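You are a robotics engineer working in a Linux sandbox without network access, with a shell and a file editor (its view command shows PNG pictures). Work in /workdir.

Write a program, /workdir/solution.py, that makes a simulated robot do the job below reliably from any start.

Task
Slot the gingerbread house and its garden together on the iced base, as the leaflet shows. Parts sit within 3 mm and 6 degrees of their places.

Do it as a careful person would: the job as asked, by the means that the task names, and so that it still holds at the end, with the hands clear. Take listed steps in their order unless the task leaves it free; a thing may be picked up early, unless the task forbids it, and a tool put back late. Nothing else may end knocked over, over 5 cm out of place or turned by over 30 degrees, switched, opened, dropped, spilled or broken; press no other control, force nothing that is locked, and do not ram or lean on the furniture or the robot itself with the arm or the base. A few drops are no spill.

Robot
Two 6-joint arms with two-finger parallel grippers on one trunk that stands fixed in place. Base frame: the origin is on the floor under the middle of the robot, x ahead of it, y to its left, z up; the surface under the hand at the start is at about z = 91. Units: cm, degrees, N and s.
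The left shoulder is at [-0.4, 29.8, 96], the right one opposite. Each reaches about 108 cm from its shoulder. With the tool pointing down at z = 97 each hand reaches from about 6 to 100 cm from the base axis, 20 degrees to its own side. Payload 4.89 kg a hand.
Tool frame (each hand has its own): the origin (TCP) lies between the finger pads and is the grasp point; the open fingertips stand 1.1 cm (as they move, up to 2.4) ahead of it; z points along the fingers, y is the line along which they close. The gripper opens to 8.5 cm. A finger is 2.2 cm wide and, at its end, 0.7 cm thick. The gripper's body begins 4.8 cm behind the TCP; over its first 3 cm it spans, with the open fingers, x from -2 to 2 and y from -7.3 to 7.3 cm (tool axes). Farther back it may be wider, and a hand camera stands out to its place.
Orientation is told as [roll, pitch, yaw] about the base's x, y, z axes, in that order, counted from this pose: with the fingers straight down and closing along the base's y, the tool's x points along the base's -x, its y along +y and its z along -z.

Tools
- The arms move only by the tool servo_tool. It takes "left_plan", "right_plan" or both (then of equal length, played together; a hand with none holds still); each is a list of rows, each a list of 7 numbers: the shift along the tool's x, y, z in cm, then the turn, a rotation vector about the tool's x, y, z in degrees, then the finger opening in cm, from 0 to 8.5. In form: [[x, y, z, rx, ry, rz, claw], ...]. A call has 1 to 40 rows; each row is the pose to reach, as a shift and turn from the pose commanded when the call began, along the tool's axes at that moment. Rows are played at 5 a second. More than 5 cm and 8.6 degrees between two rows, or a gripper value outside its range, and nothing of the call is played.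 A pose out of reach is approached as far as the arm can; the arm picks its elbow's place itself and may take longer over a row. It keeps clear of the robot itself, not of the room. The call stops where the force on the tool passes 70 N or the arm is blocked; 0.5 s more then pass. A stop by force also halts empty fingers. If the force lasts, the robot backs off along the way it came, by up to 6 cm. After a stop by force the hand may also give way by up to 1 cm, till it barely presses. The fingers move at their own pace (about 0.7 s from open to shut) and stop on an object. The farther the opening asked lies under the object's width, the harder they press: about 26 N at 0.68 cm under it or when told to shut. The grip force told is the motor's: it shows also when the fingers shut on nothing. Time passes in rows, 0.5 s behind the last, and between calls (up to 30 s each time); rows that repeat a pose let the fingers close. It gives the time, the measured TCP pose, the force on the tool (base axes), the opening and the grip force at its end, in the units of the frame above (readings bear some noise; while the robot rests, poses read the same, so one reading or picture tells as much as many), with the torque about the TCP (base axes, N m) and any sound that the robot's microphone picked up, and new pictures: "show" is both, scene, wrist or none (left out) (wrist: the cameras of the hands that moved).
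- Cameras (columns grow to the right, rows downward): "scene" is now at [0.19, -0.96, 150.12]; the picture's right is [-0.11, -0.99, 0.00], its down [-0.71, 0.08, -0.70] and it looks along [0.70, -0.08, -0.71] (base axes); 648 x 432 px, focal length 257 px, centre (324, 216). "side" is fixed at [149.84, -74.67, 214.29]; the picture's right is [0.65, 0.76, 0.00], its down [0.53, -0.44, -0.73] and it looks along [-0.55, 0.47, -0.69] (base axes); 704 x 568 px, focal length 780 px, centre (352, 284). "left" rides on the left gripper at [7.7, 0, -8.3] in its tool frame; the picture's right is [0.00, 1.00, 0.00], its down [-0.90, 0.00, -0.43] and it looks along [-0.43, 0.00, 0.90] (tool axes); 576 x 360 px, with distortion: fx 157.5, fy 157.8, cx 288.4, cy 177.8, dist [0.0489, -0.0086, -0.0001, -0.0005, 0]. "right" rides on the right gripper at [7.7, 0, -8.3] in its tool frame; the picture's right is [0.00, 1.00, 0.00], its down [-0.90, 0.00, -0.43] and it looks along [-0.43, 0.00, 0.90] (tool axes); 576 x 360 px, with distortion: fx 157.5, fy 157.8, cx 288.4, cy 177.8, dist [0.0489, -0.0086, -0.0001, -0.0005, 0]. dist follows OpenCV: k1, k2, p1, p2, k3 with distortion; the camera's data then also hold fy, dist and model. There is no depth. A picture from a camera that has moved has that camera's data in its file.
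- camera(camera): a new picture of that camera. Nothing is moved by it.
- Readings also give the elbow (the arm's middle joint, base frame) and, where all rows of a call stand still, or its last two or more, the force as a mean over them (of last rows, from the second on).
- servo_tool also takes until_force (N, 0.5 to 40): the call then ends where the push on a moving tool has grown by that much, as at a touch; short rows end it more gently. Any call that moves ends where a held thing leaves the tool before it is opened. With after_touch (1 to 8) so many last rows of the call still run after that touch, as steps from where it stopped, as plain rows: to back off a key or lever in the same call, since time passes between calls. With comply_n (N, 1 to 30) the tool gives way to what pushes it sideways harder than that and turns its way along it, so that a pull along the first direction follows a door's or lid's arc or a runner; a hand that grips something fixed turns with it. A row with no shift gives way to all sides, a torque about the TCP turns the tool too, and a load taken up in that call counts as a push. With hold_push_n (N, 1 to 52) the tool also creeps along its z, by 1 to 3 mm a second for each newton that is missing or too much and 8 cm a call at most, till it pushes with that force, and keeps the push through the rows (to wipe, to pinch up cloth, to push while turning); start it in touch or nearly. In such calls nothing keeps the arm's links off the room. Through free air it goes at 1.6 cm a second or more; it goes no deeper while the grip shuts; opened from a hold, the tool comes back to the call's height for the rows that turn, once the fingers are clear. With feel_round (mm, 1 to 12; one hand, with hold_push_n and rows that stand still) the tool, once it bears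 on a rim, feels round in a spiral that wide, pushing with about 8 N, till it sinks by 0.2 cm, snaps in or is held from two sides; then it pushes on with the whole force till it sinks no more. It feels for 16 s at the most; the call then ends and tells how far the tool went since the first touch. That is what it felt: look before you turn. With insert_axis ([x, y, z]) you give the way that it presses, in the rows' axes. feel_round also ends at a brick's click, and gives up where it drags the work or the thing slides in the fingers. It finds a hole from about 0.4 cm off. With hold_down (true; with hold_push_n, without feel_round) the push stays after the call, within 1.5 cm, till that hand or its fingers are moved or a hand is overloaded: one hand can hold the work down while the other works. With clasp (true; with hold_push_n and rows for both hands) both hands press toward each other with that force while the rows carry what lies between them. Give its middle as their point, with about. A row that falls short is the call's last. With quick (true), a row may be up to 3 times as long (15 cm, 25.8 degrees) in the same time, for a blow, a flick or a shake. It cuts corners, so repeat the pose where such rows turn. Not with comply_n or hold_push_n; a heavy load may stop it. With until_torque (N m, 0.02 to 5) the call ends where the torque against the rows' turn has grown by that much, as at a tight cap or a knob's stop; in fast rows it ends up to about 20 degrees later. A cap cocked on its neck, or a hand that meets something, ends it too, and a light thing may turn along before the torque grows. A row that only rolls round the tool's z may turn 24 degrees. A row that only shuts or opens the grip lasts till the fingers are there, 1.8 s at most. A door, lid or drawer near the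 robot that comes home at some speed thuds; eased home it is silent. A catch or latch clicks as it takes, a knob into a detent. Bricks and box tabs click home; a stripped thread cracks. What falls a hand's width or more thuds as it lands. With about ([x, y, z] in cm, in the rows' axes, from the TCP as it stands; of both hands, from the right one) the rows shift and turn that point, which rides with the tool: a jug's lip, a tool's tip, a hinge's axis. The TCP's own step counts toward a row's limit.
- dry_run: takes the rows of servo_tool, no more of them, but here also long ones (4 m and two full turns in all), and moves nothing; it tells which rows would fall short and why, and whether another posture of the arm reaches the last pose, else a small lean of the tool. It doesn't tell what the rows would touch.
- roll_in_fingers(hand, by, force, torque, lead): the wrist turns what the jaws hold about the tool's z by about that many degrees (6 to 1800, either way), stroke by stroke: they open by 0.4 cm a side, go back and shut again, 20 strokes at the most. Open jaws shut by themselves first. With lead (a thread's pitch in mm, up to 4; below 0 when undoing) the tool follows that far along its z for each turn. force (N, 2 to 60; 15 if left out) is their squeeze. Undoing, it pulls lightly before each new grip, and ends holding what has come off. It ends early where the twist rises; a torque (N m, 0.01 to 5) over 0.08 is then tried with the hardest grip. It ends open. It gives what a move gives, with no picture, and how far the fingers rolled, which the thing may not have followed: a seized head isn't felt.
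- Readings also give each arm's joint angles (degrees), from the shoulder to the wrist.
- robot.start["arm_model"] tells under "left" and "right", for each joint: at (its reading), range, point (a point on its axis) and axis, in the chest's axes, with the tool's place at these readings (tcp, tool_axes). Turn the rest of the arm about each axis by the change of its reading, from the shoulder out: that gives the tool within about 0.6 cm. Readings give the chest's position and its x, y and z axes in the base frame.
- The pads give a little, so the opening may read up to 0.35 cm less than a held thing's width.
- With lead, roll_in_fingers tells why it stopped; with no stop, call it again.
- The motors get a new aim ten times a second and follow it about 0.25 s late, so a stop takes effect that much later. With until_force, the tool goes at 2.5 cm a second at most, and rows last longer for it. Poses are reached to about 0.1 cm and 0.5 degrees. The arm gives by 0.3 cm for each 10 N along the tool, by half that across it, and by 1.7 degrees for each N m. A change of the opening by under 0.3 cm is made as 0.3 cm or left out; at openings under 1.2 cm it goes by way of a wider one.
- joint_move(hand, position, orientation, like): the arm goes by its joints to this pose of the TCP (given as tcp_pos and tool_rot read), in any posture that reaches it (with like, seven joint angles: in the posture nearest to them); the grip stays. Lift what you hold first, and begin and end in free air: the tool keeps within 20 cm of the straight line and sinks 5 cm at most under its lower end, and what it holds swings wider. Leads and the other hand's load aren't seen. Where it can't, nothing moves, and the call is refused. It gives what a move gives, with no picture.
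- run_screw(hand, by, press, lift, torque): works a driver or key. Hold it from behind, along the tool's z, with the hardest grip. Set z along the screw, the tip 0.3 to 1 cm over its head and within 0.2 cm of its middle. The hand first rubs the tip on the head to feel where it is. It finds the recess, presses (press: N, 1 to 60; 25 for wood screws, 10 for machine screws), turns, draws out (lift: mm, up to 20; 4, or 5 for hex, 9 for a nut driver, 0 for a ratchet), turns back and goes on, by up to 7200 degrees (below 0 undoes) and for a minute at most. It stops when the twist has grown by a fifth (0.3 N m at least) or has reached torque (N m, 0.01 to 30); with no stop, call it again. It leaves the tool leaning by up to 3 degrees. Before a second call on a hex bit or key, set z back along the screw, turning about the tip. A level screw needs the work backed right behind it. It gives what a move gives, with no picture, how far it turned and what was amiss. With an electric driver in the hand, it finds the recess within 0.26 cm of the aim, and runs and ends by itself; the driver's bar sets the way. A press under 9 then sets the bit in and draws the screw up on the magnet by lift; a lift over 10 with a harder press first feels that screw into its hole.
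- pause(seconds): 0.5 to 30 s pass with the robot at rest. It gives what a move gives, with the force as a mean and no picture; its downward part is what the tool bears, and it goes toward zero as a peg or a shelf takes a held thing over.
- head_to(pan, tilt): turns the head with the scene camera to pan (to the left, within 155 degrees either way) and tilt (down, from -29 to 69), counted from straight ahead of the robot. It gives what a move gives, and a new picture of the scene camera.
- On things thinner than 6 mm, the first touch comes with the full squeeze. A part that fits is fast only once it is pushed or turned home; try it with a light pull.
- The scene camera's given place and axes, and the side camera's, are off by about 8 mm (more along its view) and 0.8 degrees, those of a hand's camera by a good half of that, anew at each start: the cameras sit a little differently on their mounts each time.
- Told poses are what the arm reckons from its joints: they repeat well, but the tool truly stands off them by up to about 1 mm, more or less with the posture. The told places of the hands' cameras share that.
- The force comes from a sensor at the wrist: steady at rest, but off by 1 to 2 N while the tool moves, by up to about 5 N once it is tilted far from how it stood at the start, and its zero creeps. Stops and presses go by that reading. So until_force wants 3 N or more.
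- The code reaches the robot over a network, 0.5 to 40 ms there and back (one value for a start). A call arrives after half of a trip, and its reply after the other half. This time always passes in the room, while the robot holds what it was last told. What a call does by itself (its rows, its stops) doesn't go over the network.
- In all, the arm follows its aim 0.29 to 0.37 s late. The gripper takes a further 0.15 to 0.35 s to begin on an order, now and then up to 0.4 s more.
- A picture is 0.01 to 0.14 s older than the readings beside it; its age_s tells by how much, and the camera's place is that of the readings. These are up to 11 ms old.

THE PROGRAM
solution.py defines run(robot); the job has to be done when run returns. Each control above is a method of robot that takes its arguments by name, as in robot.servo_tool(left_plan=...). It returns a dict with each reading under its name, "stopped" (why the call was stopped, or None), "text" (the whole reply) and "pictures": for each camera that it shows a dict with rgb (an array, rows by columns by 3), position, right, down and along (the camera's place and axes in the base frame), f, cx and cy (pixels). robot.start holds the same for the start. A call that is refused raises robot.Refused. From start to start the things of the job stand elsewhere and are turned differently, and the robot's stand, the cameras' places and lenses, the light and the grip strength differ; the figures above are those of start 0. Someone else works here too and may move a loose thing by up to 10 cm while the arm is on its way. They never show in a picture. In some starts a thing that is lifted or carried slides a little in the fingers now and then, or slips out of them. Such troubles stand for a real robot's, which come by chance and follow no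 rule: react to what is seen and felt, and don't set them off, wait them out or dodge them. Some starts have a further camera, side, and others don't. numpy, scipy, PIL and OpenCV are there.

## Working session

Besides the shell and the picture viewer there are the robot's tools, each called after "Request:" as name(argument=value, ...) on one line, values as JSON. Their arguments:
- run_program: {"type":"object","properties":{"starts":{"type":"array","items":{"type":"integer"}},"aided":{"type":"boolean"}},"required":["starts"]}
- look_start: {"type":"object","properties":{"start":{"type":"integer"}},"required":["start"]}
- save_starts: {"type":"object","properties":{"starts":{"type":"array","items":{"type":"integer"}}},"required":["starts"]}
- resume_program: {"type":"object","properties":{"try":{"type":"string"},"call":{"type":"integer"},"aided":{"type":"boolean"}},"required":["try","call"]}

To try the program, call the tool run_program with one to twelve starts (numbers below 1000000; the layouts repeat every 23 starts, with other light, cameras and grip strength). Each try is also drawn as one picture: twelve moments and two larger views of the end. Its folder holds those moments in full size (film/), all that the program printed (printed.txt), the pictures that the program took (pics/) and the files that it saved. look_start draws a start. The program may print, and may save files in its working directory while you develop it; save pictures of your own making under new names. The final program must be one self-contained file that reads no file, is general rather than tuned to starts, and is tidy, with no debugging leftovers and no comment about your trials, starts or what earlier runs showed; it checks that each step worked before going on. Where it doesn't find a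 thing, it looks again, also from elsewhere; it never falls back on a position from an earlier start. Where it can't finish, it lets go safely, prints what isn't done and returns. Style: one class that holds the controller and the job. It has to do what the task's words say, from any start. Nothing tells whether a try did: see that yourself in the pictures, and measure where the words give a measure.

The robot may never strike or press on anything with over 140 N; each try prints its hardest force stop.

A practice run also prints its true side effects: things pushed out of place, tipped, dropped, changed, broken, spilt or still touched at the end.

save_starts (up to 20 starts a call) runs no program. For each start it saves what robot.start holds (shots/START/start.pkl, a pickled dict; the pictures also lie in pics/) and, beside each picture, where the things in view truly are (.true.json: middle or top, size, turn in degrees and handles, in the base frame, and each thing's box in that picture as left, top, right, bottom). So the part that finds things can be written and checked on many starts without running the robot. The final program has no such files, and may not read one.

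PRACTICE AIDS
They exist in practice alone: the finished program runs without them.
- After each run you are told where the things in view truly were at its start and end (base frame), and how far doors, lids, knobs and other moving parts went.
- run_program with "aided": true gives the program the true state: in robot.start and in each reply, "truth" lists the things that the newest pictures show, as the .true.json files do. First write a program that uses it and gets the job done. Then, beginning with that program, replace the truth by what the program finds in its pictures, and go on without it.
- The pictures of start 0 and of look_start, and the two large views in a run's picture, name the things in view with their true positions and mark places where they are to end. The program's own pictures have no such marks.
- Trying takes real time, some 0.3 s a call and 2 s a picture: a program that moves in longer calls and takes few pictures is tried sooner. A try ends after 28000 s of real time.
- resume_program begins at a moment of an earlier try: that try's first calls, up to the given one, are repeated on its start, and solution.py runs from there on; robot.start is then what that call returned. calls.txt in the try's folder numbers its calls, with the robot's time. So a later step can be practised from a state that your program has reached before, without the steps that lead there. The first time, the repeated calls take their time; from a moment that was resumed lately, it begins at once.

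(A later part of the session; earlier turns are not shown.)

```bash
cd /workdir; ./lg 025_start8 500 2000 | grep -v "set_fingers\|recognise_base" | cut -c1-135 | head -120
```

```text
523 find_stick#1 red lollipop 1.43 [0.72 0. 0.72] mid [78.6 -24.4 94.17] yaw -0.0 tilt 1.6 
523 recognise#2 red lollipop True mid [78.6 -24.4 94.17] yaw -0.0 tilt 1.6 [1.0, 1.0, 0.95] 
530 pick right red lollipop True gap 2.24 grip 11.1 lean 15 joints [0. 28. 79. 119. 81. -35.] F [1.42 -0.74 -0.22] 
538 look left NONE at [36.87 20.02 95.52] 
538 find_stick#3 red lollipop 2.65 [0.89 0.89 0.88] [0.25 0.05 0.08 2.27 -5.18 -0.46] 
538 measure_stick right red lollipop True at [36.92 20.89 99.96] way [0.15 -0.02 0.99] (5s)
545 measure_held#5 right red lollipop True slip [0.16 0.06 0.09 2.27 -5.18 -0.46] [0.94, 0.0, 0.9] (4s)
548 measure_held#7 right red lollipop True slip [0.2 0.07 0.06 2.27 -5.18 -0.46] [0.0, 0.71] 
551 align right red lollipop foot [0. -0. -0.19] turn [-0.07 -0.15 -0.06] F [2. -0.07 0.48] 
555 lower right red lollipop height 1.08 F [1.88 0.08 4.05] grip 11.5 
559 measure_held#9 right red lollipop True slip [0.18 0.07 0.05 2.27 -5.18 -0.46] [0.0, 0.9] 
565 align right red lollipop foot [-0. 0.03 -0.09] turn [-0.28 0.42 -0.16] F [2.04 -0.39 0.46] 
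567 lower right red lollipop height 1.10 F [2.3 0.4 1.8] grip 11.6 
571 measure_held#11 right red lollipop True slip [0.19 0.07 0.05 2.27 -5.18 -0.46] [0.0, 0.9] 
577 align right red lollipop foot [-0.01 -0.01 0.12] turn [0.31 0.1 -0.07] F [1.88 0.36 0.44] 
580 lower right red lollipop height 1.12 F [2.1 -0.02 0.06] grip 10.9 
584 measure_held#13 right red lollipop True slip [0.19 0.07 0.04 2.27 -5.18 -0.46] [0.0, 0.86] 
590 align right red lollipop foot [0.01 -0.04 -0.06] turn [0.49 0.24 -0.05] F [2.11 -0.14 0.56] 
594 lower right red lollipop height 1.05 F [1.59 0.5 3.62] grip 11.3 
598 measure_held#15 right red lollipop True slip [0.19 0.08 0.06 2.27 -5.18 -0.46] [0.0, 0.89] 
599 align right red lollipop foot [-0.01 -0. -0.15] turn [0.46 0.22 -0.07] F [1.93 0.17 0.42] 
601 lower right red lollipop height 1.06 F [2.2 0.1 1.9] grip 10.9 
612 find_stick#16 red lollipop 1.67 [0.44 0.36 0.4 0.47] [0.11 0.05 0.18 1.02 2.18 -0.2 ] 
612 measure_stick right red lollipop True at [37.04 23.97 100.02] way [0.28 0. 0.96] (7s)
619 measure_held#18 right red lollipop True slip [-0.04 0.02 0.08 1.02 2.18 -0.2 ] [0.65, 0.67, 0.8] (4s)
622 measure_held#20 right red lollipop True slip [0.02 0.03 0.02 1.02 2.18 -0.2 ] [0.53, 0.79] 
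628 align right red lollipop foot [0.02 -0.09 0.05] turn [0.04 0.21 0.24] F [2.07 -0.17 0.15] 
631 lower right red lollipop height 1.15 F [1.66 0.54 0.84] grip 10.9 
635 measure_held#22 right red lollipop True slip [0.01 0.04 0.03 1.02 2.18 -0.2 ] [0.4, 0.81] 
639 align right red lollipop foot [0.01 0.01 -0.01] turn [0.35 0.28 -0.25] F [1.85 -0.18 0.62] 
641 lower right red lollipop height 1.16 F [2.2 0.2 1.7] grip 10.4 
645 measure_held#24 right red lollipop True slip [-0.01 0.03 0.03 1.02 2.18 -0.2 ] [0.53, 0.77] 
649 align right red lollipop foot [-0.01 -0.01 -0.09] turn [-0.66 -0.15 -0.27] F [2.24 0.1 -0.06] 
651 lower right red lollipop height 1.16 F [2.4 0.7 1. ] grip 11.1 
655 measure_held#26 right red lollipop True slip [-0. 0.03 0.04 1.02 2.18 -0.2 ] [0.53, 0.81] 
661 align right red lollipop foot [0.03 -0.02 -0.09] turn [-0.12 0.53 0.31] F [2.01 0.32 0.68] 
663 lower right red lollipop height -0.04 F [2.52 0.43 1.44] grip 10.9 
667 let_go right red lollipop base off place [0.24 0.05 -0.03 -0.26 0.48 0.31] 
667 place right red lollipop True lean 15 joints [23. 50. 32. 75. 76. -116.] (45s)
676 recognise#28 red lollipop True off place [0.18 0. 0.03 -0.05 1.92 0. ] [0.95, 0.8, 1.0] 
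676 assemble red lollipop ==== True (54s)
682 find_stick#30 yellow lollipop 2.39 [0.66 0.87 0.85] mid [48.08 9.55 93.12] yaw 26.1 tilt 81.3 
682 recognise#31 yellow lollipop True mid [48.08 9.55 93.12] yaw 26.1 tilt 81.3 [0.9, 0.71, 0.75] 
690 pick left yellow lollipop True gap 2.24 grip 9.2 lean 30 joints [24. 2. 126. 158. 90. 0.] F [0.82 0.36 -0.56] 
700 find_stick#32 yellow lollipop 1.57 [0.71 0.12 0.28 0.46] [0.11 0.05 0.19 -0.64 -0.16 -2.12] 
700 measure_stick left yellow lollipop True at [36.99 -21.03 100.05] way [0.8 0.53 -0.28] (4s)
701 place left yellow lollipop False lean 0 joints [53. 29. 74. 103. 90. -37.] (4s)
709 align left yellow lollipop foot [0.07 0.1 0.19] turn [0.26 -0.36 -0.07] F [0.33 0.11 -0.8 ] 
711 lower left yellow lollipop height 0.08 F [1. -0.9 0.7] grip 9.5 
713 let_go left yellow lollipop mid [48.22 9.42 93.2 ] yaw 25.7 tilt 81.4 
713 set_down left yellow lollipop mid [48.22 9.42 93.2 ] yaw 25.7 tilt 81.4 
719 find_stick#34 yellow lollipop 2.40 [0.66 0.89 0.85] mid [48.1 9.54 93.13] yaw 23.6 tilt 81.3 
719 recognise#35 yellow lollipop True mid [48.1 9.54 93.13] yaw 23.6 tilt 81.3 [0.88, 0.77, 0.84] 
728 pick right yellow lollipop True gap 2.20 grip 7.2 lean 30 joints [48. 29. 81. 106. 120. -83.] F [1.9 -0.73 0. ] 
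738 find_stick#36 yellow lollipop 1.88 [0.47 0.36 0.45 0.6 ] [-0.07 0.01 0.21 -0.49 1.68 0.15] 
738 measure_stick right yellow lollipop True at [36.98 21.04 99.93] way [-0.92 -0.24 -0.32] 
739 place right yellow lollipop False lean 0 joints [53. 29. 74. 103. 90. -37.] 
746 align right yellow lollipop foot [0.01 -0.01 0.05] turn [-0.2 0.01 0.06] F [1.31 -0.69 -0.22] 
748 lower right yellow lollipop height 0.09 F [1.4 -0.7 0.9] grip 6.5 
750 let_go right yellow lollipop mid [48.17 9.47 93.21] yaw 23.6 tilt 81.0 
750 set_down right yellow lollipop mid [48.17 9.47 93.21] yaw 23.6 tilt 81.0 
759 find_stick#38 yellow lollipop 2.43 [0.7 0.88 0.85] mid [48.1 9.44 93.11] yaw 22.4 tilt 81.6 
759 recognise#39 yellow lollipop True mid [48.1 9.44 93.11] yaw 22.4 tilt 81.6 [0.85, 0.74, 0.76] 
767 pick left yellow lollipop True gap 2.24 grip 7.0 lean 15 joints [23. 4. 116. 135. 87. -12.] F [1.96 -0.4 -1.35] 
777 find_stick#40 yellow lollipop 1.94 [0.74 0.34 0.34 0.52] [-0. 0.01 0.12 -0.14 -0.02 -1.52] 
777 measure_stick left yellow lollipop True at [37.14 -21. 100.02] way [0.9 0.43 -0.09] (6s)
778 place left yellow lollipop False lean 0 joints [53. 29. 74. 103. 90. -37.] (6s)
782 align left yellow lollipop foot [-0.01 0.01 0.02] turn [-0.12 -0.19 0.33] F [1.79 -0.49 -1. ] 
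785 lower left yellow lollipop height -0.06 F [1.64 -0.72 0.01] grip 7.3 
787 let_go left yellow lollipop mid [48.02 9.43 93.05] yaw 22.3 tilt 81.4 
787 set_down left yellow lollipop mid [48.02 9.43 93.05] yaw 22.3 tilt 81.4 
793 find_stick#42 yellow lollipop 2.46 [0.73 0.89 0.84] mid [48.04 9.4 93.11] yaw 21.5 tilt 81.1 
793 recognise#43 yellow lollipop True mid [48.04 9.4 93.11] yaw 21.5 tilt 81.1 [0.92, 0.78, 0.78] 
800 pick left yellow lollipop True gap 2.24 grip 9.1 lean 60 joints [45. 30. 84. 76. 140. -44.] F [0.85 -0.64 2.29] 
801 travel right FAILED to [29.04 -12.91 101.21] 
801 look right NONE at [35. -20.86 96.04] 
805 travel right FAILED to [29.04 -12.91 101.21] 
805 travel right FAILED to [25.18 -13.15 104.06] 
809 find_stick#44 yellow lollipop 1.88 [0.46 0.68 0.74] [-0.03 0.02 0.16 -0.76 -1.73 -1.46] 
809 measure_stick left yellow lollipop True at [37.04 -21.03 99.86] way [0.18 -0.68 0.71] (11s)
818 measure_held#46 left yellow lollipop True slip [0.11 -0. 0.08 -0.76 -1.73 -1.46] [0.53, 0.89, 0.52] (5s)
821 measure_held#48 left yellow lollipop True slip [0.1 -0. 0.08 -0.76 -1.73 -1.46] [0.87, 0.61] 
822 align left yellow lollipop foot [0.01 -0. 0.07] turn [-0.45 -0.06 0.16] F [1.17 -0.09 -1.34] 
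824 lower left yellow lollipop height -0.12 F [1.04 -0.56 -1.21] grip 8.7 
828 let_go left yellow lollipop base off place [-0.13 -0.03 -0.01 0.42 -0.17 0.16] 
828 place left yellow lollipop True lean 45 joints [-2. 45. 45. 58. 58. 145.] (22s)
836 recognise#50 yellow lollipop True off place [-0.35 0.04 0.01 -0.48 -3.83 0. ] [0.67, 1.0, 0.82] 
836 assemble yellow lollipop ==== True (64s)
844 recognise#51 fence 1 True off rack [-0.03 0.03 0.05 -0.08 -0.03 -0.01] [0.79, 0.46, 0.51] 
851 pick right fence 1 True gap 0.76 grip 4.9 lean 0 joints [19. 33. 67. 100. 90. 105.] F [2.31 -0.49 0.54] 
860 measure_held#53 right fence 1 True slip [-0.06 0. -0.22 -0.02 0.56 0.03] [0.88, 0.76, 0.74] (5s)
863 measure_held#55 right fence 1 True slip [-0.05 0. -0.1 -0.02 -1.34 0.02] [0.6, 0.79] 
864 align right fence 1 foot [0.01 0.01 0.04] turn [0.28 -0.58 0.18] F [1.99 -0.38 0.7 ] 
866 lower right fence 1 height 0.06 F [2.25 0.25 1.06] grip 4.3 
870 let_go right fence 1 base off place [-0. 0.01 0.17 0.28 -0.58 0.18] 
870 place right fence 1 True lean 1 joints [25. 48. 38. 86. 91. -62.] (9s)
878 recognise#57 fence 1 True off place [0.01 0.03 0.12 0.17 -0.52 0.4 ] [0.82, 0.69, 0.75] 
878 assemble fence 1 ==== True (15s)
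885 recognise#58 fence 2 True off rack [0. 0.02 0.05 -0.06 -0. -0.05] [0.75, 0.51, 0.7] 
892 pick left fence 2 True gap 0.76 grip 4.9 lean 10 joints [31. 53. 34. 93. 82. -54.] F [1.52 -0.97 -1.46] 
901 measure_held#60 left fence 2 True slip [-0.02 -0. -0.04 0.01 0.49 -0.01] [0.74, 0.94, 0.78] (5s)
904 measure_held#62 left fence 2 True slip [-0. 0. 0.02 -0.02 0.41 0.02] [0.84, 0.75] 
904 align left fence 2 foot [0.02 -0. -0.07] turn [0.05 -0.2 -0.04] F [1.29 -1.6 -0.79] 
905 lower left fence 2 height 0.02 F [1.4 -1. 0. ] grip 4.2 
909 let_go left fence 2 base off place [-0.01 -0.05 0.03 -0.05 0.1 -0.04] 
909 place left fence 2 True lean 10 joints [6. 30. 70. 101. 80. -87.] (9s)
916 recognise#64 fence 2 True off place [-0.02 0.01 0.03 -0.09 -0.02 0.17] [0.9, 0.84, 0.75] 
916 assemble fence 2 ==== True (14s)
926 recognise#66 window gable True off place [-0.02 0.04 0.02 0.62 -0.06 0.16] [0.76, 0.71, 0.72, 0.53, 0.54] (5s)
926 recognise#68 door gable True off place [-0.01 0.02 0. -0.06 -0.03 -0.17] [0.81, 0.33, 0.38, 0.5, 0.82] (5s)
926 recognise#70 wall 1 True off place [0.05 0. -0.07 -0.26 0.13 0.6 ] [0.0, 0.0, 0.0, 0.53, 1.0] 
926 recognise#72 wall 2 True off place [0.03 -0.03 -0.05 0.42 -0.25 -0.13] [0.6, 0.0, 0.0, 0.4, 0.8] 
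926 recognise#74 roof 1 True off place [-0.01 0.09 0.02 -0.04 -2.24 0.42] [0.13, 0.5, 0.5, 0.65, 0.0] 
926 recognise#76 roof 2 True off place [0.02 -0.03 0.01 -0.08 0.16 0.05] [0.75, 0.45, 0.43, 0.7, 0.9] 
926 recognise#78 candy stick True off place [-0.04 0.02 0.03 -2.32 0.2 0.06] [0.78, 0.7, 0.72, 0.77, 0.8] (4s)
926 recognise#80 lower tree half 1 True off place [-0.02 -0.02 -0.03 0.5 -0.07 -0.73] [0.61, 0.63, 0.57, 0.81, 0.89] (4s)
926 recognise#82 lower tree half 2 True off place [-0.02 -0.02 -0.06 0.33 0.07 -0.14] [0.67, 0.8, 0.78, 0.65, 0.69] (4s)
926 recognise#84 pointed tree half 1 True off place [-0.09 0.08 -0.01 0.02 -0.17 0.39] [0.65, 0.78, 0.71, 0.8, 0.65] 
926 recognise#86 pointed tree half 2 True off place [-0.12 -0.05 -0.07 -0.47 0.11 -0.22] [0.76, 0.75, 0.75, 0.82, 0.78] 
926 recognise#88 red lollipop True off place [-0.02 -0.05 -0.04 0.58 -0.26 0. ] [0.4, 0.0, 0.0, 1.0, 0.91] 
```

```bash
cd /workdir && ls && wc -l src/*.py
```

```text
ba.npy
ba.py
cal010.pkl
dev.py
e1.py
ed.py
lg
lib0.py
log.txt
mk
mkr
mont.py
pics
runs
sb.py
shots
solution.py
src
src_024
start0
sv.py
sw.py
t1.py
t10.py
t11.py
t12.py
t13.py
t14.py
t15.py
t16.py
t17.py
t18.py
t19.py
t2.py
t20.py
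t21.py
t22.py
t3.py
t4.py
t5.py
t6.py
t7.py
t8.py
t9.py
util.py
  448 src/a_model.py
  553 src/b2_job.py
  577 src/b_job.py
    4 src/c_run.py
   86 src/z_debug.py
 1668 total
```

```bash
cd /workdir && cat src/a_model.py
```

```text
"""Slots the gingerbread house and its garden together on the iced base.

Every thing is modelled as a set of convex pieces. The same models serve to find the things in
the pictures, to measure their poses by their edges, and to keep the hands clear of them.
Lengths are in cm, angles in degrees, forces in N. A pose is a 4 x 4 matrix.
"""
from collections import namedtuple
from functools import lru_cache
from itertools import chain, islice, product
from types import SimpleNamespace

import cv2
import numpy as np
from numpy.linalg import inv, norm
from scipy.sparse.csgraph import dijkstra
from scipy.spatial import ConvexHull
from scipy.spatial.distance import cdist
from scipy.spatial.transform import Rotation

# ---------------------------------------------------------------- poses

UP = np.array([0.0, 0.0, 1.0])


def pose(shift=(0, 0, 0), turn=(0, 0, 0)):
    """The pose with this shift and this rotation vector."""
    matrix = np.eye(4)
    matrix[:3, :3] = cv2.Rodrigues(np.radians(np.array(turn, float)))[0]
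    matrix[:3, 3] = shift
    return matrix


def step(numbers):
    return pose(numbers[:3], numbers[3:6])


def numbers_of(matrix):
    """The shift and the rotation vector of a pose, as six numbers."""
    return np.r_[matrix[:3, 3], Rotation.from_matrix(matrix[:3, :3]).as_rotvec(degrees=True)]


def carry(matrix, points):
    return np.asarray(points) @ matrix[:3, :3].T + matrix[:3, 3]


def unit(vectors):
    return vectors / (norm(vectors, axis=-1, keepdims=True) + 1e-12)


def from_axes(origin, z_axis, y_hint):
    """The pose with this z axis whose y axis is nearest to the hint."""
    z = unit(np.array(z_axis, float))
    x = unit(np.cross(y_hint, z))
    return np.vstack([np.c_[x, np.cross(z, x), z, origin], [0, 0, 0, 1]])


def angle(a, b):
    return np.degrees(np.arccos(np.clip(unit(a) @ unit(b), -1, 1)))


def turn_onto(a, b):
    """The least turn that takes one direction onto another."""
    return pose(turn=unit(np.cross(a, b)) * angle(a, b))


def ramp(value, zero_at, one_at):
    return np.clip((value - zero_at) / (one_at - zero_at), 0, 1)


SAME = pose()
HALF_TURN = pose(turn=(0, 0, 180))
FINGERS_DOWN = pose(turn=(0, 180, 0))

# ---------------------------------------------------------------- shapes

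COLOURS = {
    "table": (130, 124, 112), "wood": (112, 92, 66), "white": (135, 133, 130),
    "hole": (42, 34, 26), "ginger": (96, 55, 28), "green": (30, 68, 38), "pink": (135, 95, 104),
    "red": (112, 32, 31), "yellow": (128, 100, 23), "stick": (148, 146, 143),
    "black": (30, 29, 28), "paper": (135, 133, 130), "shade": (95, 92, 88), "room": (90, 90, 90), "unknown": (0, 0, 0)}
COLOUR_NUMBER = {name: number for number, name in enumerate(COLOURS)}
UNMEASURED = [COLOUR_NUMBER[name] for name in ("paper", "shade", "wood", "unknown")]
ANY_BRIGHTNESS = [COLOUR_NUMBER[name] for name in ("room", "yellow")]
LOG_COLOUR = np.log(np.array(list(COLOURS.values())) + 6.0)


def piece(colour, corners, spacing=0.35):
    """A convex piece: its planes, and points along its edges with their directions."""
    corners = np.unique(np.round(corners, 5), axis=0)
    planes = np.unique(ConvexHull(corners).equations.round(4) + 0.0, axis=0)
    lies_on = (np.abs(corners @ planes[:, :3].T + planes[:, 3]) < 3e-3).astype(int)
    points, directions = [], []
    for i, j in np.argwhere(np.triu(lies_on @ lies_on.T >= 2, 1)):
        edge = corners[j] - corners[i]
        if norm(edge) > 0.05:
            count = int(np.ceil(norm(edge) / spacing))
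            points += [corners[i] + edge * (k + 0.5) / count for k in range(count)]
            directions += [unit(edge)] * count
    low, high = corners.min(0), corners.max(0)
    bounds = np.r_[np.c_[np.eye(3), -high], np.c_[-np.eye(3), low]]
    return SimpleNamespace(
        colour=COLOUR_NUMBER[colour], corners=corners, planes=np.r_[planes, bounds],
        low=low, high=high, centre=(low + high) / 2, radius=norm(high - low) / 2,
        points=np.array(points), directions=np.array(directions))


def box(colour, x, y, z, spacing=0.35):
    return piece(colour, list(product(x, y, z)), spacing)


def plate(colour, middle, *sides):
    """A plate 0.8 thick from convex outlines (x, z): one across its middle, the others mirrored."""
    outlines = [middle + [(-x, z) for x, z in middle]]
    outlines += [[(sign * x, z) for x, z in side] for side in sides for sign in (1, -1)]
    return [piece(colour, [(x, y, z) for x, z in outline for y in (-0.4, 0.4)])
            for outline in outlines]


def rod(colour, radius, span, at=SAME, spacing=0.35):
    """A round rod along z."""
    turns = np.arange(16) * np.pi / 8
    ring = 1.013 * radius * np.c_[np.cos(turns), np.sin(turns)]
    return piece(colour, carry(at, [(x, y, z) for x, y in ring for z in span]), spacing)


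def directions_all_round(count):
    z = np.linspace(-1, 1, 2 * count + 1)[1::2]
    turns = np.arange(count) * np.pi * (3 - np.sqrt(5))
    return np.c_[np.sqrt(1 - z * z) * np.cos(turns), np.sqrt(1 - z * z) * np.sin(turns), z]


def marking(x, y, length, width=0.9, z=0):
    """The mouth of a slot."""
    return box("hole", (x - length / 2, x + length / 2), (y - width / 2, y + width / 2),
               (z - 0.01, z + 0.01), max(0.25, length / 20))


def leaning(colour, across, heights):
    """A patch of the leaflet, which leans back."""
    return piece(colour, [(x, 0.47 * z + y, z) for x, y, z in product(across, (0, 0.5), heights)], 2)


def lollipop(colour):
    """Its origin is the middle of the ball; the stick points along -z."""
    return [piece(colour, 1.215 * directions_all_round(110)), rod("paper", 0.27, (-STICK, -1.1), spacing=0.2)]


TABLE_TOP = 91.0
BOARD_TOP = 92.2
BASE_TOP = 94.6
STICK = 5.2
ALONG_X = pose(turn=(0, 90, 0))
GABLE_SIDES = ([(4.55, 0), (5.45, 0), (5.45, 3), (4.55, 3)],
               [(5.45, 0), (6.9, 0), (6.9, 5), (5.45, 6.45)],
               [(6.9, 0), (8, 0), (8, 5.05), (7.47, 5.57), (6.9, 5)])
TREE_TIERS = ([(0.45, 0.8), (3.2, 0.8), (2.05, 3.4), (0.45, 3.4)],
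              [(0.45, 3.4), (2.6, 3.4), (1.35, 5.8), (0.45, 5.8)])

# A plate's origin is where its middle meets the top of the base; the base's is on its top.
SHAPES = {
    "table": [box("table", (19, 125), (-75, 95), (-4, 0), 50)],
    "mast": [box("unknown", (-9, 3), (-4, 4), (80, 140), 50),
             box("unknown", (-12, 7), (-10, 10), (140, 165), 50)],
    "board": [box("wood", (-12.5, 67.3), (-25.65, 7.65), (-1.2, 0), 1.5),
              box("wood", (-9.5, 9.5), (-10.8, 6.3), (0, 2.2), 1),
              box("wood", (45.5, 64.5), (-9.05, 6.75), (0, 2.2), 1),
              *[box("wood", (x - 0.5, x + 0.5), (-13.4, -11.4), (0, 1), 1) for x in (51, 59)],
              *[marking(0, y, 16.3 if y >= 0 else 13.1, z=2.2) for y in (-9, -4.5, 0, 4.5)],
              *[marking(x, y, 6.8, z=2.2) for x, y in product((50, 60), (-3.2, 1, 5.2))],
              *[marking(x, -7.6, 0.66, 0.66, 2.2) for x in (51.5, 58.5)]],
    "leaflet": [leaning("white", (-21, 21), (0, 26.7)), leaning("hole", (-19.7, 10.6), (24.5, 26.1)),
                *[leaning("ginger", (x - 1.6, x + 1.6), (z - 1.2, z + 1.2))
                  for x, z in ((-5.2, 20.8), (5.2, 20.8), (15.4, 20.8), (-2.4, 5.6), (11.2, 5.6))]],
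    "base": [box("white", (-14, 14), (-11, 11), (-0.02, 0), 1.2),
             box("shade", (-14, 14), (-11, 11), (-2.1, -0.02), 1.5),
             box("unknown", (-14.5, 14.5), (-11.5, 11.5), (-2.4, -2.1), 1.5),
             marking(-4.5, 8.5, 5.1), marking(-7.5, -0.5, 2.5), marking(-1.5, -0.5, 2.5),
             marking(9.5, 5.5, 2.5), marking(9.5, -4.5, 2.5),
             marking(-10.1, -9.2, 3.7), marking(1.1, -9.2, 3.7),
             marking(-8.5, -5.5, 0.66, 0.66), marking(-0.5, -5.5, 0.66, 0.66),
             *[rod("hole", 0.68, (-0.01, 0.03), pose((-4.5, -2.2 - 1.95 * k, 0)))
               for k in range(5)]],
    "door gable": plate("ginger", [(1.5, 5.1), (1.5, 10.4), (0, 11.9)],
                        [(1.5, 0), (4.55, 0), (4.55, 7.35), (1.5, 10.4)],
                        [(0, 5.1), (1.5, 4.3), (1.5, 5.1)],
                        [(1.8, 0), (1.8, -1.2), (4.2, -1.2), (4.2, 0)], *GABLE_SIDES),
    "window gable": plate("ginger", [(4.55, 0), (4.55, 7.35), (0, 11.9)],
                          [(0, 0), (0, -1.2), (2.5, -1.2), (2.5, 0)], *GABLE_SIDES),
    "wall": plate("ginger", [(6.4, 3), (6.4, 6)], [(0, 0), (4.05, 0), (4.05, 3), (0, 3)],
                  [(4.95, 0), (6.4, 0), (6.4, 3), (4.95, 3)]),
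    "lower tree half": plate("green", [(0.45, -1.2), (0.45, 3.8)], *TREE_TIERS,
                             [(0.45, -1.2), (1.2, -1.2), (1.2, 0.8), (0.45, 0.8)],
                             [(0.45, 5.8), (1.85, 5.8), (1.06, 7.5), (0.45, 7.5)]),
    "pointed tree half": plate("green", [(1.85, 5.8), (0, 9.8)], *TREE_TIERS,
                               [(0.45, 0), (1.2, 0), (1.2, 0.8), (0.45, 0.8)],
                               [(0, 3.8), (0.45, 3.8), (0.45, 5.8), (0, 5.8)]),
    "fence": plate("ginger", [(0.6, 0), (0.6, 2.7), (0, 3.3)],
                   [(0, 0), (0, -1.2), (1.8, -1.2), (1.8, 0)],
                   *[[(x - 0.6, 0), (x + 0.6, 0), (x + 0.6, 2.7), (x, 3.3), (x - 0.6, 2.7)]
                     for x in (1.2, 2.4)]),
    "roof": [box("ginger", (-4.9, 4.9), (-6.5, 6.5), (-0.4, 0.4), 0.5), rod("pink", 1, (0.4, 2.2))],
    "candy stick": [rod("red" if k % 2 else "stick", 0.6,
                        (11 * k / 15 - 5.5, 11 * (k + 1) / 15 - 5.5), ALONG_X) for k in range(15)],
    "red lollipop": lollipop("red"),
    "yellow lollipop": lollipop("yellow"),
}


@lru_cache(maxsize=None)
def gripped_roof(yaw, force):
    """A roof gives a little between pads that close square to this direction."""
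    turn = pose(turn=(0, 0, yaw))
    squash = turn @ np.diag([1, 0.985 - 0.004 * force, 1, 1]) @ inv(turn)
    return [piece(list(COLOURS)[p.colour], carry(squash, p.corners)) for p in SHAPES["roof"]]


# ---------------------------------------------------------------- the robot

SIDES = {"left": 1, "right": -1}
UPPER_ARM, FOREARM, SIDE_STEP, WRIST_STEP, HAND_LENGTH = 42.5, 39.2, 13.4, 10.0, 24.21
SHOULDER, ARM_RADIUS = np.array([6.0, -42.0, 96.0]), 6.0
JOINT_RANGE = np.array([(-24.5, 110), (-60, 100), (16, 150), (-55, 260), (22, 158), (-168, 168)])
STEPS = np.array([0.1, 0.1, 0.1, 0.5, 0.5, 0.5])  # the arm moves by whole steps of this size


def other(hand):
    return "left" if hand == "right" else "right"


def finger_tip(gap):
    """How far the finger tips stand ahead of the TCP."""
    return np.sqrt(5.7 ** 2 - (gap / 2 - 0.6) ** 2) - 3.3


@lru_cache(maxsize=None)
def gripper(gap):
    """The pieces of a hand at this opening, in its tool frame; the two pads come first."""
    g, tip = gap / 2, finger_tip(gap)
    links = [("black", 1.1, [(g, tip), (g + 0.72, tip), (g + 0.72, tip - 3.8), (g, tip - 3.8)]),
             ("unknown", 1.1, [(g + 0.7, tip - 0.65), (g + 1.45, tip - 0.9),
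                               (g + 1.45, tip - 4), (g + 0.7, tip - 4)]),
             ("unknown", 1.4, [(g, tip - 3.8), (g + 1.45, tip - 3.9), (g + 3.1, tip - 4.6),
                               (g + 3.1, tip - 6), (g, tip - 6.3)]),
             ("unknown", 1.4, [(g + 3.1, tip - 4.6), (6.4 + 0.2 * g, -6.6 - 0.5 * g),
                               (6.4 + 0.2 * g, -8.5 - 0.4 * g), (3, -10), (g + 1.5, tip - 6)]),
             ("unknown", 2.0, [(g, tip - 4.9), (g + 1.4, tip - 4.9), (2, -10), (0.6, -10)])]
    pieces = [piece(colour, [(x, sign * y, z) for y, z in outline for x in (-half, half)], 0.5)
              for colour, half, outline in links for sign in (1, -1)]
    palm = [(x, sign * y, z) for half, y, z in ((1.9, 2.8, -4.8), (3.2, 4, -7), (3.8, 4, -9.3))
            for x in (-half, half) for sign in (1, -1)]
    return pieces + [piece("unknown", palm, 0.7), rod("unknown", 4, (-19, -9.3), spacing=2),
                     box("unknown", (-6.2, -3.5), (-2, 2), (-12.5, -8), 0.7)]


@lru_cache(maxsize=None)
def gripper_points(gap):
    """Points all over a hand and its camera, each with the room that it is to keep."""
    pieces = gripper(gap) + [box("unknown", (4, 9.7), (-2.4, 2.4), (-12, -7.8), 0.7)]
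    points = np.vstack([array for p in pieces for array in (p.points, p.corners)])
    return np.c_[points, np.clip(0.08 * (finger_tip(gap) - 2 - points[:, 2]), 0, 1)]


def mirrored(matrix, hand):
    """The left arm is the mirror image of the right one."""
    mirror = np.diag([1.0, -SIDES[hand], 1, 1])
    return mirror @ matrix @ mirror


def shoulder_of(hand):
    return SHOULDER * (1, -SIDES[hand], 1)


def joints_for(hand, tool):
    """The six joint angles for a tool pose, or None where they are out of the working range."""
    x, _, z, tcp = mirrored(tool, hand)[:3].T
    wrist = tcp - HAND_LENGTH * z - SHOULDER
    if norm(wrist[:2]) < 1.5 * SIDE_STEP:
        return None
    swing = np.arctan2(wrist[1], wrist[0]) - np.arcsin(SIDE_STEP / norm(wrist[:2]))
    ahead = np.array([np.cos(swing), np.sin(swing), 0])
    aside = np.array([-ahead[1], ahead[0], 0])
    link = unit(np.cross(z, aside))
    end = wrist - WRIST_STEP * link
    out, up = end @ ahead, end[2]
    cosine = (out ** 2 + up ** 2 - UPPER_ARM ** 2 - FOREARM ** 2) / (2 * UPPER_ARM * FOREARM)
    elbow = np.arccos(np.clip(cosine, -1, 1))
    lift = np.arctan2(out, up) - np.arctan2(FOREARM * np.sin(elbow), UPPER_ARM + FOREARM * cosine)
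    pitch = lift + elbow + np.arctan2(link[2], link @ ahead)
    roll = np.arctan2(np.cross(-link, x) @ z, -link @ x)
    joints = np.degrees([swing, lift, elbow, pitch, np.arccos(z @ aside), roll])
    return joints if np.all((joints > JOINT_RANGE[:, 0]) & (joints < JOINT_RANGE[:, 1])) else None


def arm_at(hand, joints):
    """The tool pose at these joint angles, and balls (x, y, z, radius) that enclose the arm."""
    swing, lift, elbow, pitch, tilt, roll = np.radians(joints)
    ahead = np.array([np.cos(swing), np.sin(swing), 0])
    aside = np.array([-ahead[1], ahead[0], 0])
    upper, fore, link = (np.sin(a) * ahead + np.cos(a) * UP
                         for a in (lift, lift + elbow, lift + elbow - pitch + np.pi / 2))
    bend = SHOULDER + UPPER_ARM * upper
    end = bend + FOREARM * fore
    corner = end + SIDE_STEP * aside
    wrist = corner + WRIST_STEP * link
    z = np.cos(tilt) * aside + np.sin(tilt) * np.cross(aside, link)
    x = -np.cos(roll) * link - np.sin(roll) * np.cross(z, link)
    tool = np.vstack([np.c_[x, np.cross(z, x), z, wrist + HAND_LENGTH * z], [0, 0, 0, 1]])
    chain = [bend + SIDE_STEP * aside, bend, end, corner, wrist, wrist + 5 * z]
    centres = np.vstack([np.linspace(a, b, int(norm(b - a) / 4) + 2)
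                         for a, b in zip(chain, chain[1:])])
    return mirrored(tool, hand), np.c_[centres * (1, -SIDES[hand], 1), np.full(len(centres), ARM_RADIUS)]


# ---------------------------------------------------------------- rays and distances

def bounds_of(pieces):
    return np.min([p.low for p in pieces], axis=0), np.max([p.high for p in pieces], axis=0)


def distance_to(pieces, points, radii, limit):
    """The least distance from balls to pieces, counted up to the limit."""
    low, high = bounds_of(pieces)
    near = np.maximum(points - high, low - points).max(1) - radii < limit
    points, radii = points[near], radii[near]
    for p in pieces if near.any() else ():
        limit = min(limit, ((points @ p.planes[:, :3].T + p.planes[:, 3]).max(1) - radii).min())
    return limit


def hits(p, origins, rays):
    """The rays (unit vectors) that hit a piece, and how far they run."""
    to_centre = p.centre - origins
    along = np.maximum(np.einsum("ij,ij->i", rays, to_centre), 0)
    near = np.flatnonzero(np.einsum("ij,ij->i", to_centre, to_centre) - along ** 2 < p.radius ** 2)
    if not len(near):
        return near, np.zeros(0)
    slopes = rays[near] @ p.planes[:, :3].T + 1e-12
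    runs = -(origins[near] @ p.planes[:, :3].T + p.planes[:, 3]) / slopes
    enter = np.where(slopes < 0, runs, -np.inf).max(1)
    leave = np.where(slopes > 0, runs, np.inf).min(1)
    hit = (enter < leave) & (enter > 0)
    return near[hit], enter[hit]


# ---------------------------------------------------------------- pictures

GAMMA = 2.2
ACROSS_STICK = np.linspace(-0.7, 0.7, 15)


def project(lens, points):
    """Array coordinates (column, row) of points that are given in the camera's frame."""
    depth = np.maximum(points[..., 2], 1e-3)
    x, y = points[..., 0] / depth, points[..., 1] / depth
    k1, k2, p1, p2, _ = lens.get("dist", np.zeros(5))
    square = np.minimum(x * x + y * y, 5)
    scale = 1 + square * (k1 + k2 * square)
    column = x * scale + 2 * p1 * x * y + p2 * (square + 2 * x * x)
    row = y * scale + p1 * (square + 2 * y * y) + 2 * p2 * x * y
    return np.stack([lens["cx"] + lens["f"] * column,
                     lens["cy"] + lens.get("fy", lens["f"]) * row], -1) - 0.5


def sample(image, pixels):
    """The image's values at a two-dimensional array of pixels; 0 outside it."""
    pixels = np.clip(pixels, -9, 9999).astype(np.float32)
    return cv2.remap(image, pixels[..., 0], pixels[..., 1], cv2.INTER_LINEAR)


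def colour_maps(image):
    """For each telling colour, how much each pixel looks like it (0 to 1)."""
    logs = np.log(cv2.GaussianBlur(image, (0, 0), 0.7) + 4)
    warm, sunny = logs[..., 0] - logs[..., 1], logs[..., 1] - logs[..., 2]
    light = logs[..., 1] - np.percentile(logs[..., 1], 90)
    around = cv2.morphologyEx(logs, cv2.MORPH_CLOSE, np.ones((13, 13)))
    white = ramp(around[..., 0] - around[..., 2], 0.3, 0.15) * ramp(
        around[..., 1] - np.percentile(logs[..., 1], 90), -0.7, -0.4)

    def without_icing(share):
        return cv2.morphologyEx(share, cv2.MORPH_CLOSE, np.ones((7, 7)))

    return {
        "ginger": without_icing(ramp(warm, 0.28, 0.42) * ramp(sunny - 0.35 * warm, 0, 0.15)
                                * ramp(sunny - warm, 0.75, 0.5)),
        "green": without_icing(ramp(warm, -0.15, -0.4) * ramp(sunny, 0.2, 0.4)),
        "pink": ramp(warm, 0.1, 0.2) * ramp(warm, 0.7, 0.5) * ramp(sunny, 0.08, -0.02)
        * ramp(light, -1.3, -0.9),
        "red": ramp(warm, 0.4, 0.7) * ramp(sunny - 0.35 * warm, 0.1, -0.05),
        "yellow": ramp(sunny - warm, 0.4, 0.7) * ramp(warm, -0.05, 0.08) * ramp(light, -1.4, -1),
        "hole": ramp(around[..., 1] - logs[..., 1], 0.12, 0.6) * white,
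        "white": white * ramp(around[..., 1] - logs[..., 1], 0.3, 0.1)}


def find_edges(image, pixels, normals, colours, reach):
    """Looks along each normal for the step from the first of its two colours to the second.

    Gives how far from the pixel the step lies, and whether there is one.
    """
    half = int(np.clip(reach, 3, 7))
    places = np.arange(-2 * reach - 7, 2 * reach + 8) / 2
    profiles = sample(image, pixels[:, None] + places[:, None] * normals[:, None])
    soften = np.eye(3) - 0.22
    expected = (LOG_COLOUR[colours[:, 1]] - LOG_COLOUR[colours[:, 0]]) @ soften
    expected -= np.isin(colours, ANY_BRIGHTNESS).any(1, keepdims=True) * expected.mean(1, keepdims=True)
    size = norm(expected, axis=1, keepdims=True) + 1e-6
    sums = np.cumsum(np.log(profiles + 6) @ soften, axis=1)
    sums = np.concatenate([np.zeros_like(sums[:, :1]), sums], axis=1)
    at = np.arange(7, len(places) - 7)
    steps = (sums[:, at + half + 1] - sums[:, at + 1] - sums[:, at] + sums[:, at - half]) / half
    strength = np.where(size > 0.15, np.einsum("nmc,nc->nm", steps, expected) / size ** 2,
                        norm(steps, axis=2) / 0.12)
    peaks = np.zeros(strength.shape, bool)
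    peaks[:, 1:-1] = (strength[:, 1:-1] >= strength[:, :-2]) & (strength[:, 1:-1] > strength[:, 2:])
    merit = peaks * np.minimum(strength, 0.8 + 0.1 * strength) * (1 - 0.4 * (places[at] / reach) ** 2)
    best = merit.argmax(1)
    rows = np.arange(len(best))
    window = profiles[rows[:, None], at[best][:, None] + np.arange(-5, 6)] ** GAMMA
    rises = np.maximum(np.einsum("nmc,nc->nm", np.diff(window, axis=1),
                                 window[:, -1] - window[:, 0]), 1e-6) ** 2
    offsets = places[at[best]] + rises @ np.linspace(-2.25, 2.25, 10) / rises.sum(1)
    return offsets, peaks[rows, best] & (strength[rows, best] > 0.25)


def stick_patterns():
    """Orthogonal profiles across a stick: two for what lies behind it, two for its shading."""
    fine = np.linspace(-0.27, 0.27, 28)
    blur = np.exp(-0.5 * ((ACROSS_STICK[:, None] - fine) / 0.11) ** 2)
    return np.linalg.qr(np.c_[ACROSS_STICK ** 0, ACROSS_STICK, blur.sum(1), blur @ fine], "complete")[0]


def stick_likeness(profiles):
    """How much colour profiles look like that of a white stick, be it lit or in shade (0 to 1)."""
    power = ((np.swapaxes(profiles, -1, -2) @ stick_patterns()) ** 2).sum(-2)
    stick = power[..., 2:4].sum(-1)
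    colourless = ramp(np.ptp(profiles[..., len(ACROSS_STICK) // 2, :], axis=-1), 0.45, 0.28)
    return colourless * stick / (stick + 0.5 * power[..., 1] + 4 * power[..., 4:].sum(-1) + 0.02)


def solve(errors, spread, start):
    """The numbers that make the pixel errors small, robustly, and lie about `spread` from 0."""
    numbers = np.array(start, float)
    for width in (3, 1.5, 0.8, 0.5, 0.5):
        now = errors(numbers)
        slopes = np.stack([errors(numbers + 1e-3 * e) - now for e in np.eye(len(numbers))], 1) * 1e3
        weighted = slopes.T * (1.5 / (1 + (now / width) ** 2))
        numbers -= np.linalg.solve(weighted @ slopes + np.diag(spread ** -2.0),
                                   weighted @ now + numbers / spread ** 2)
    return numbers
```

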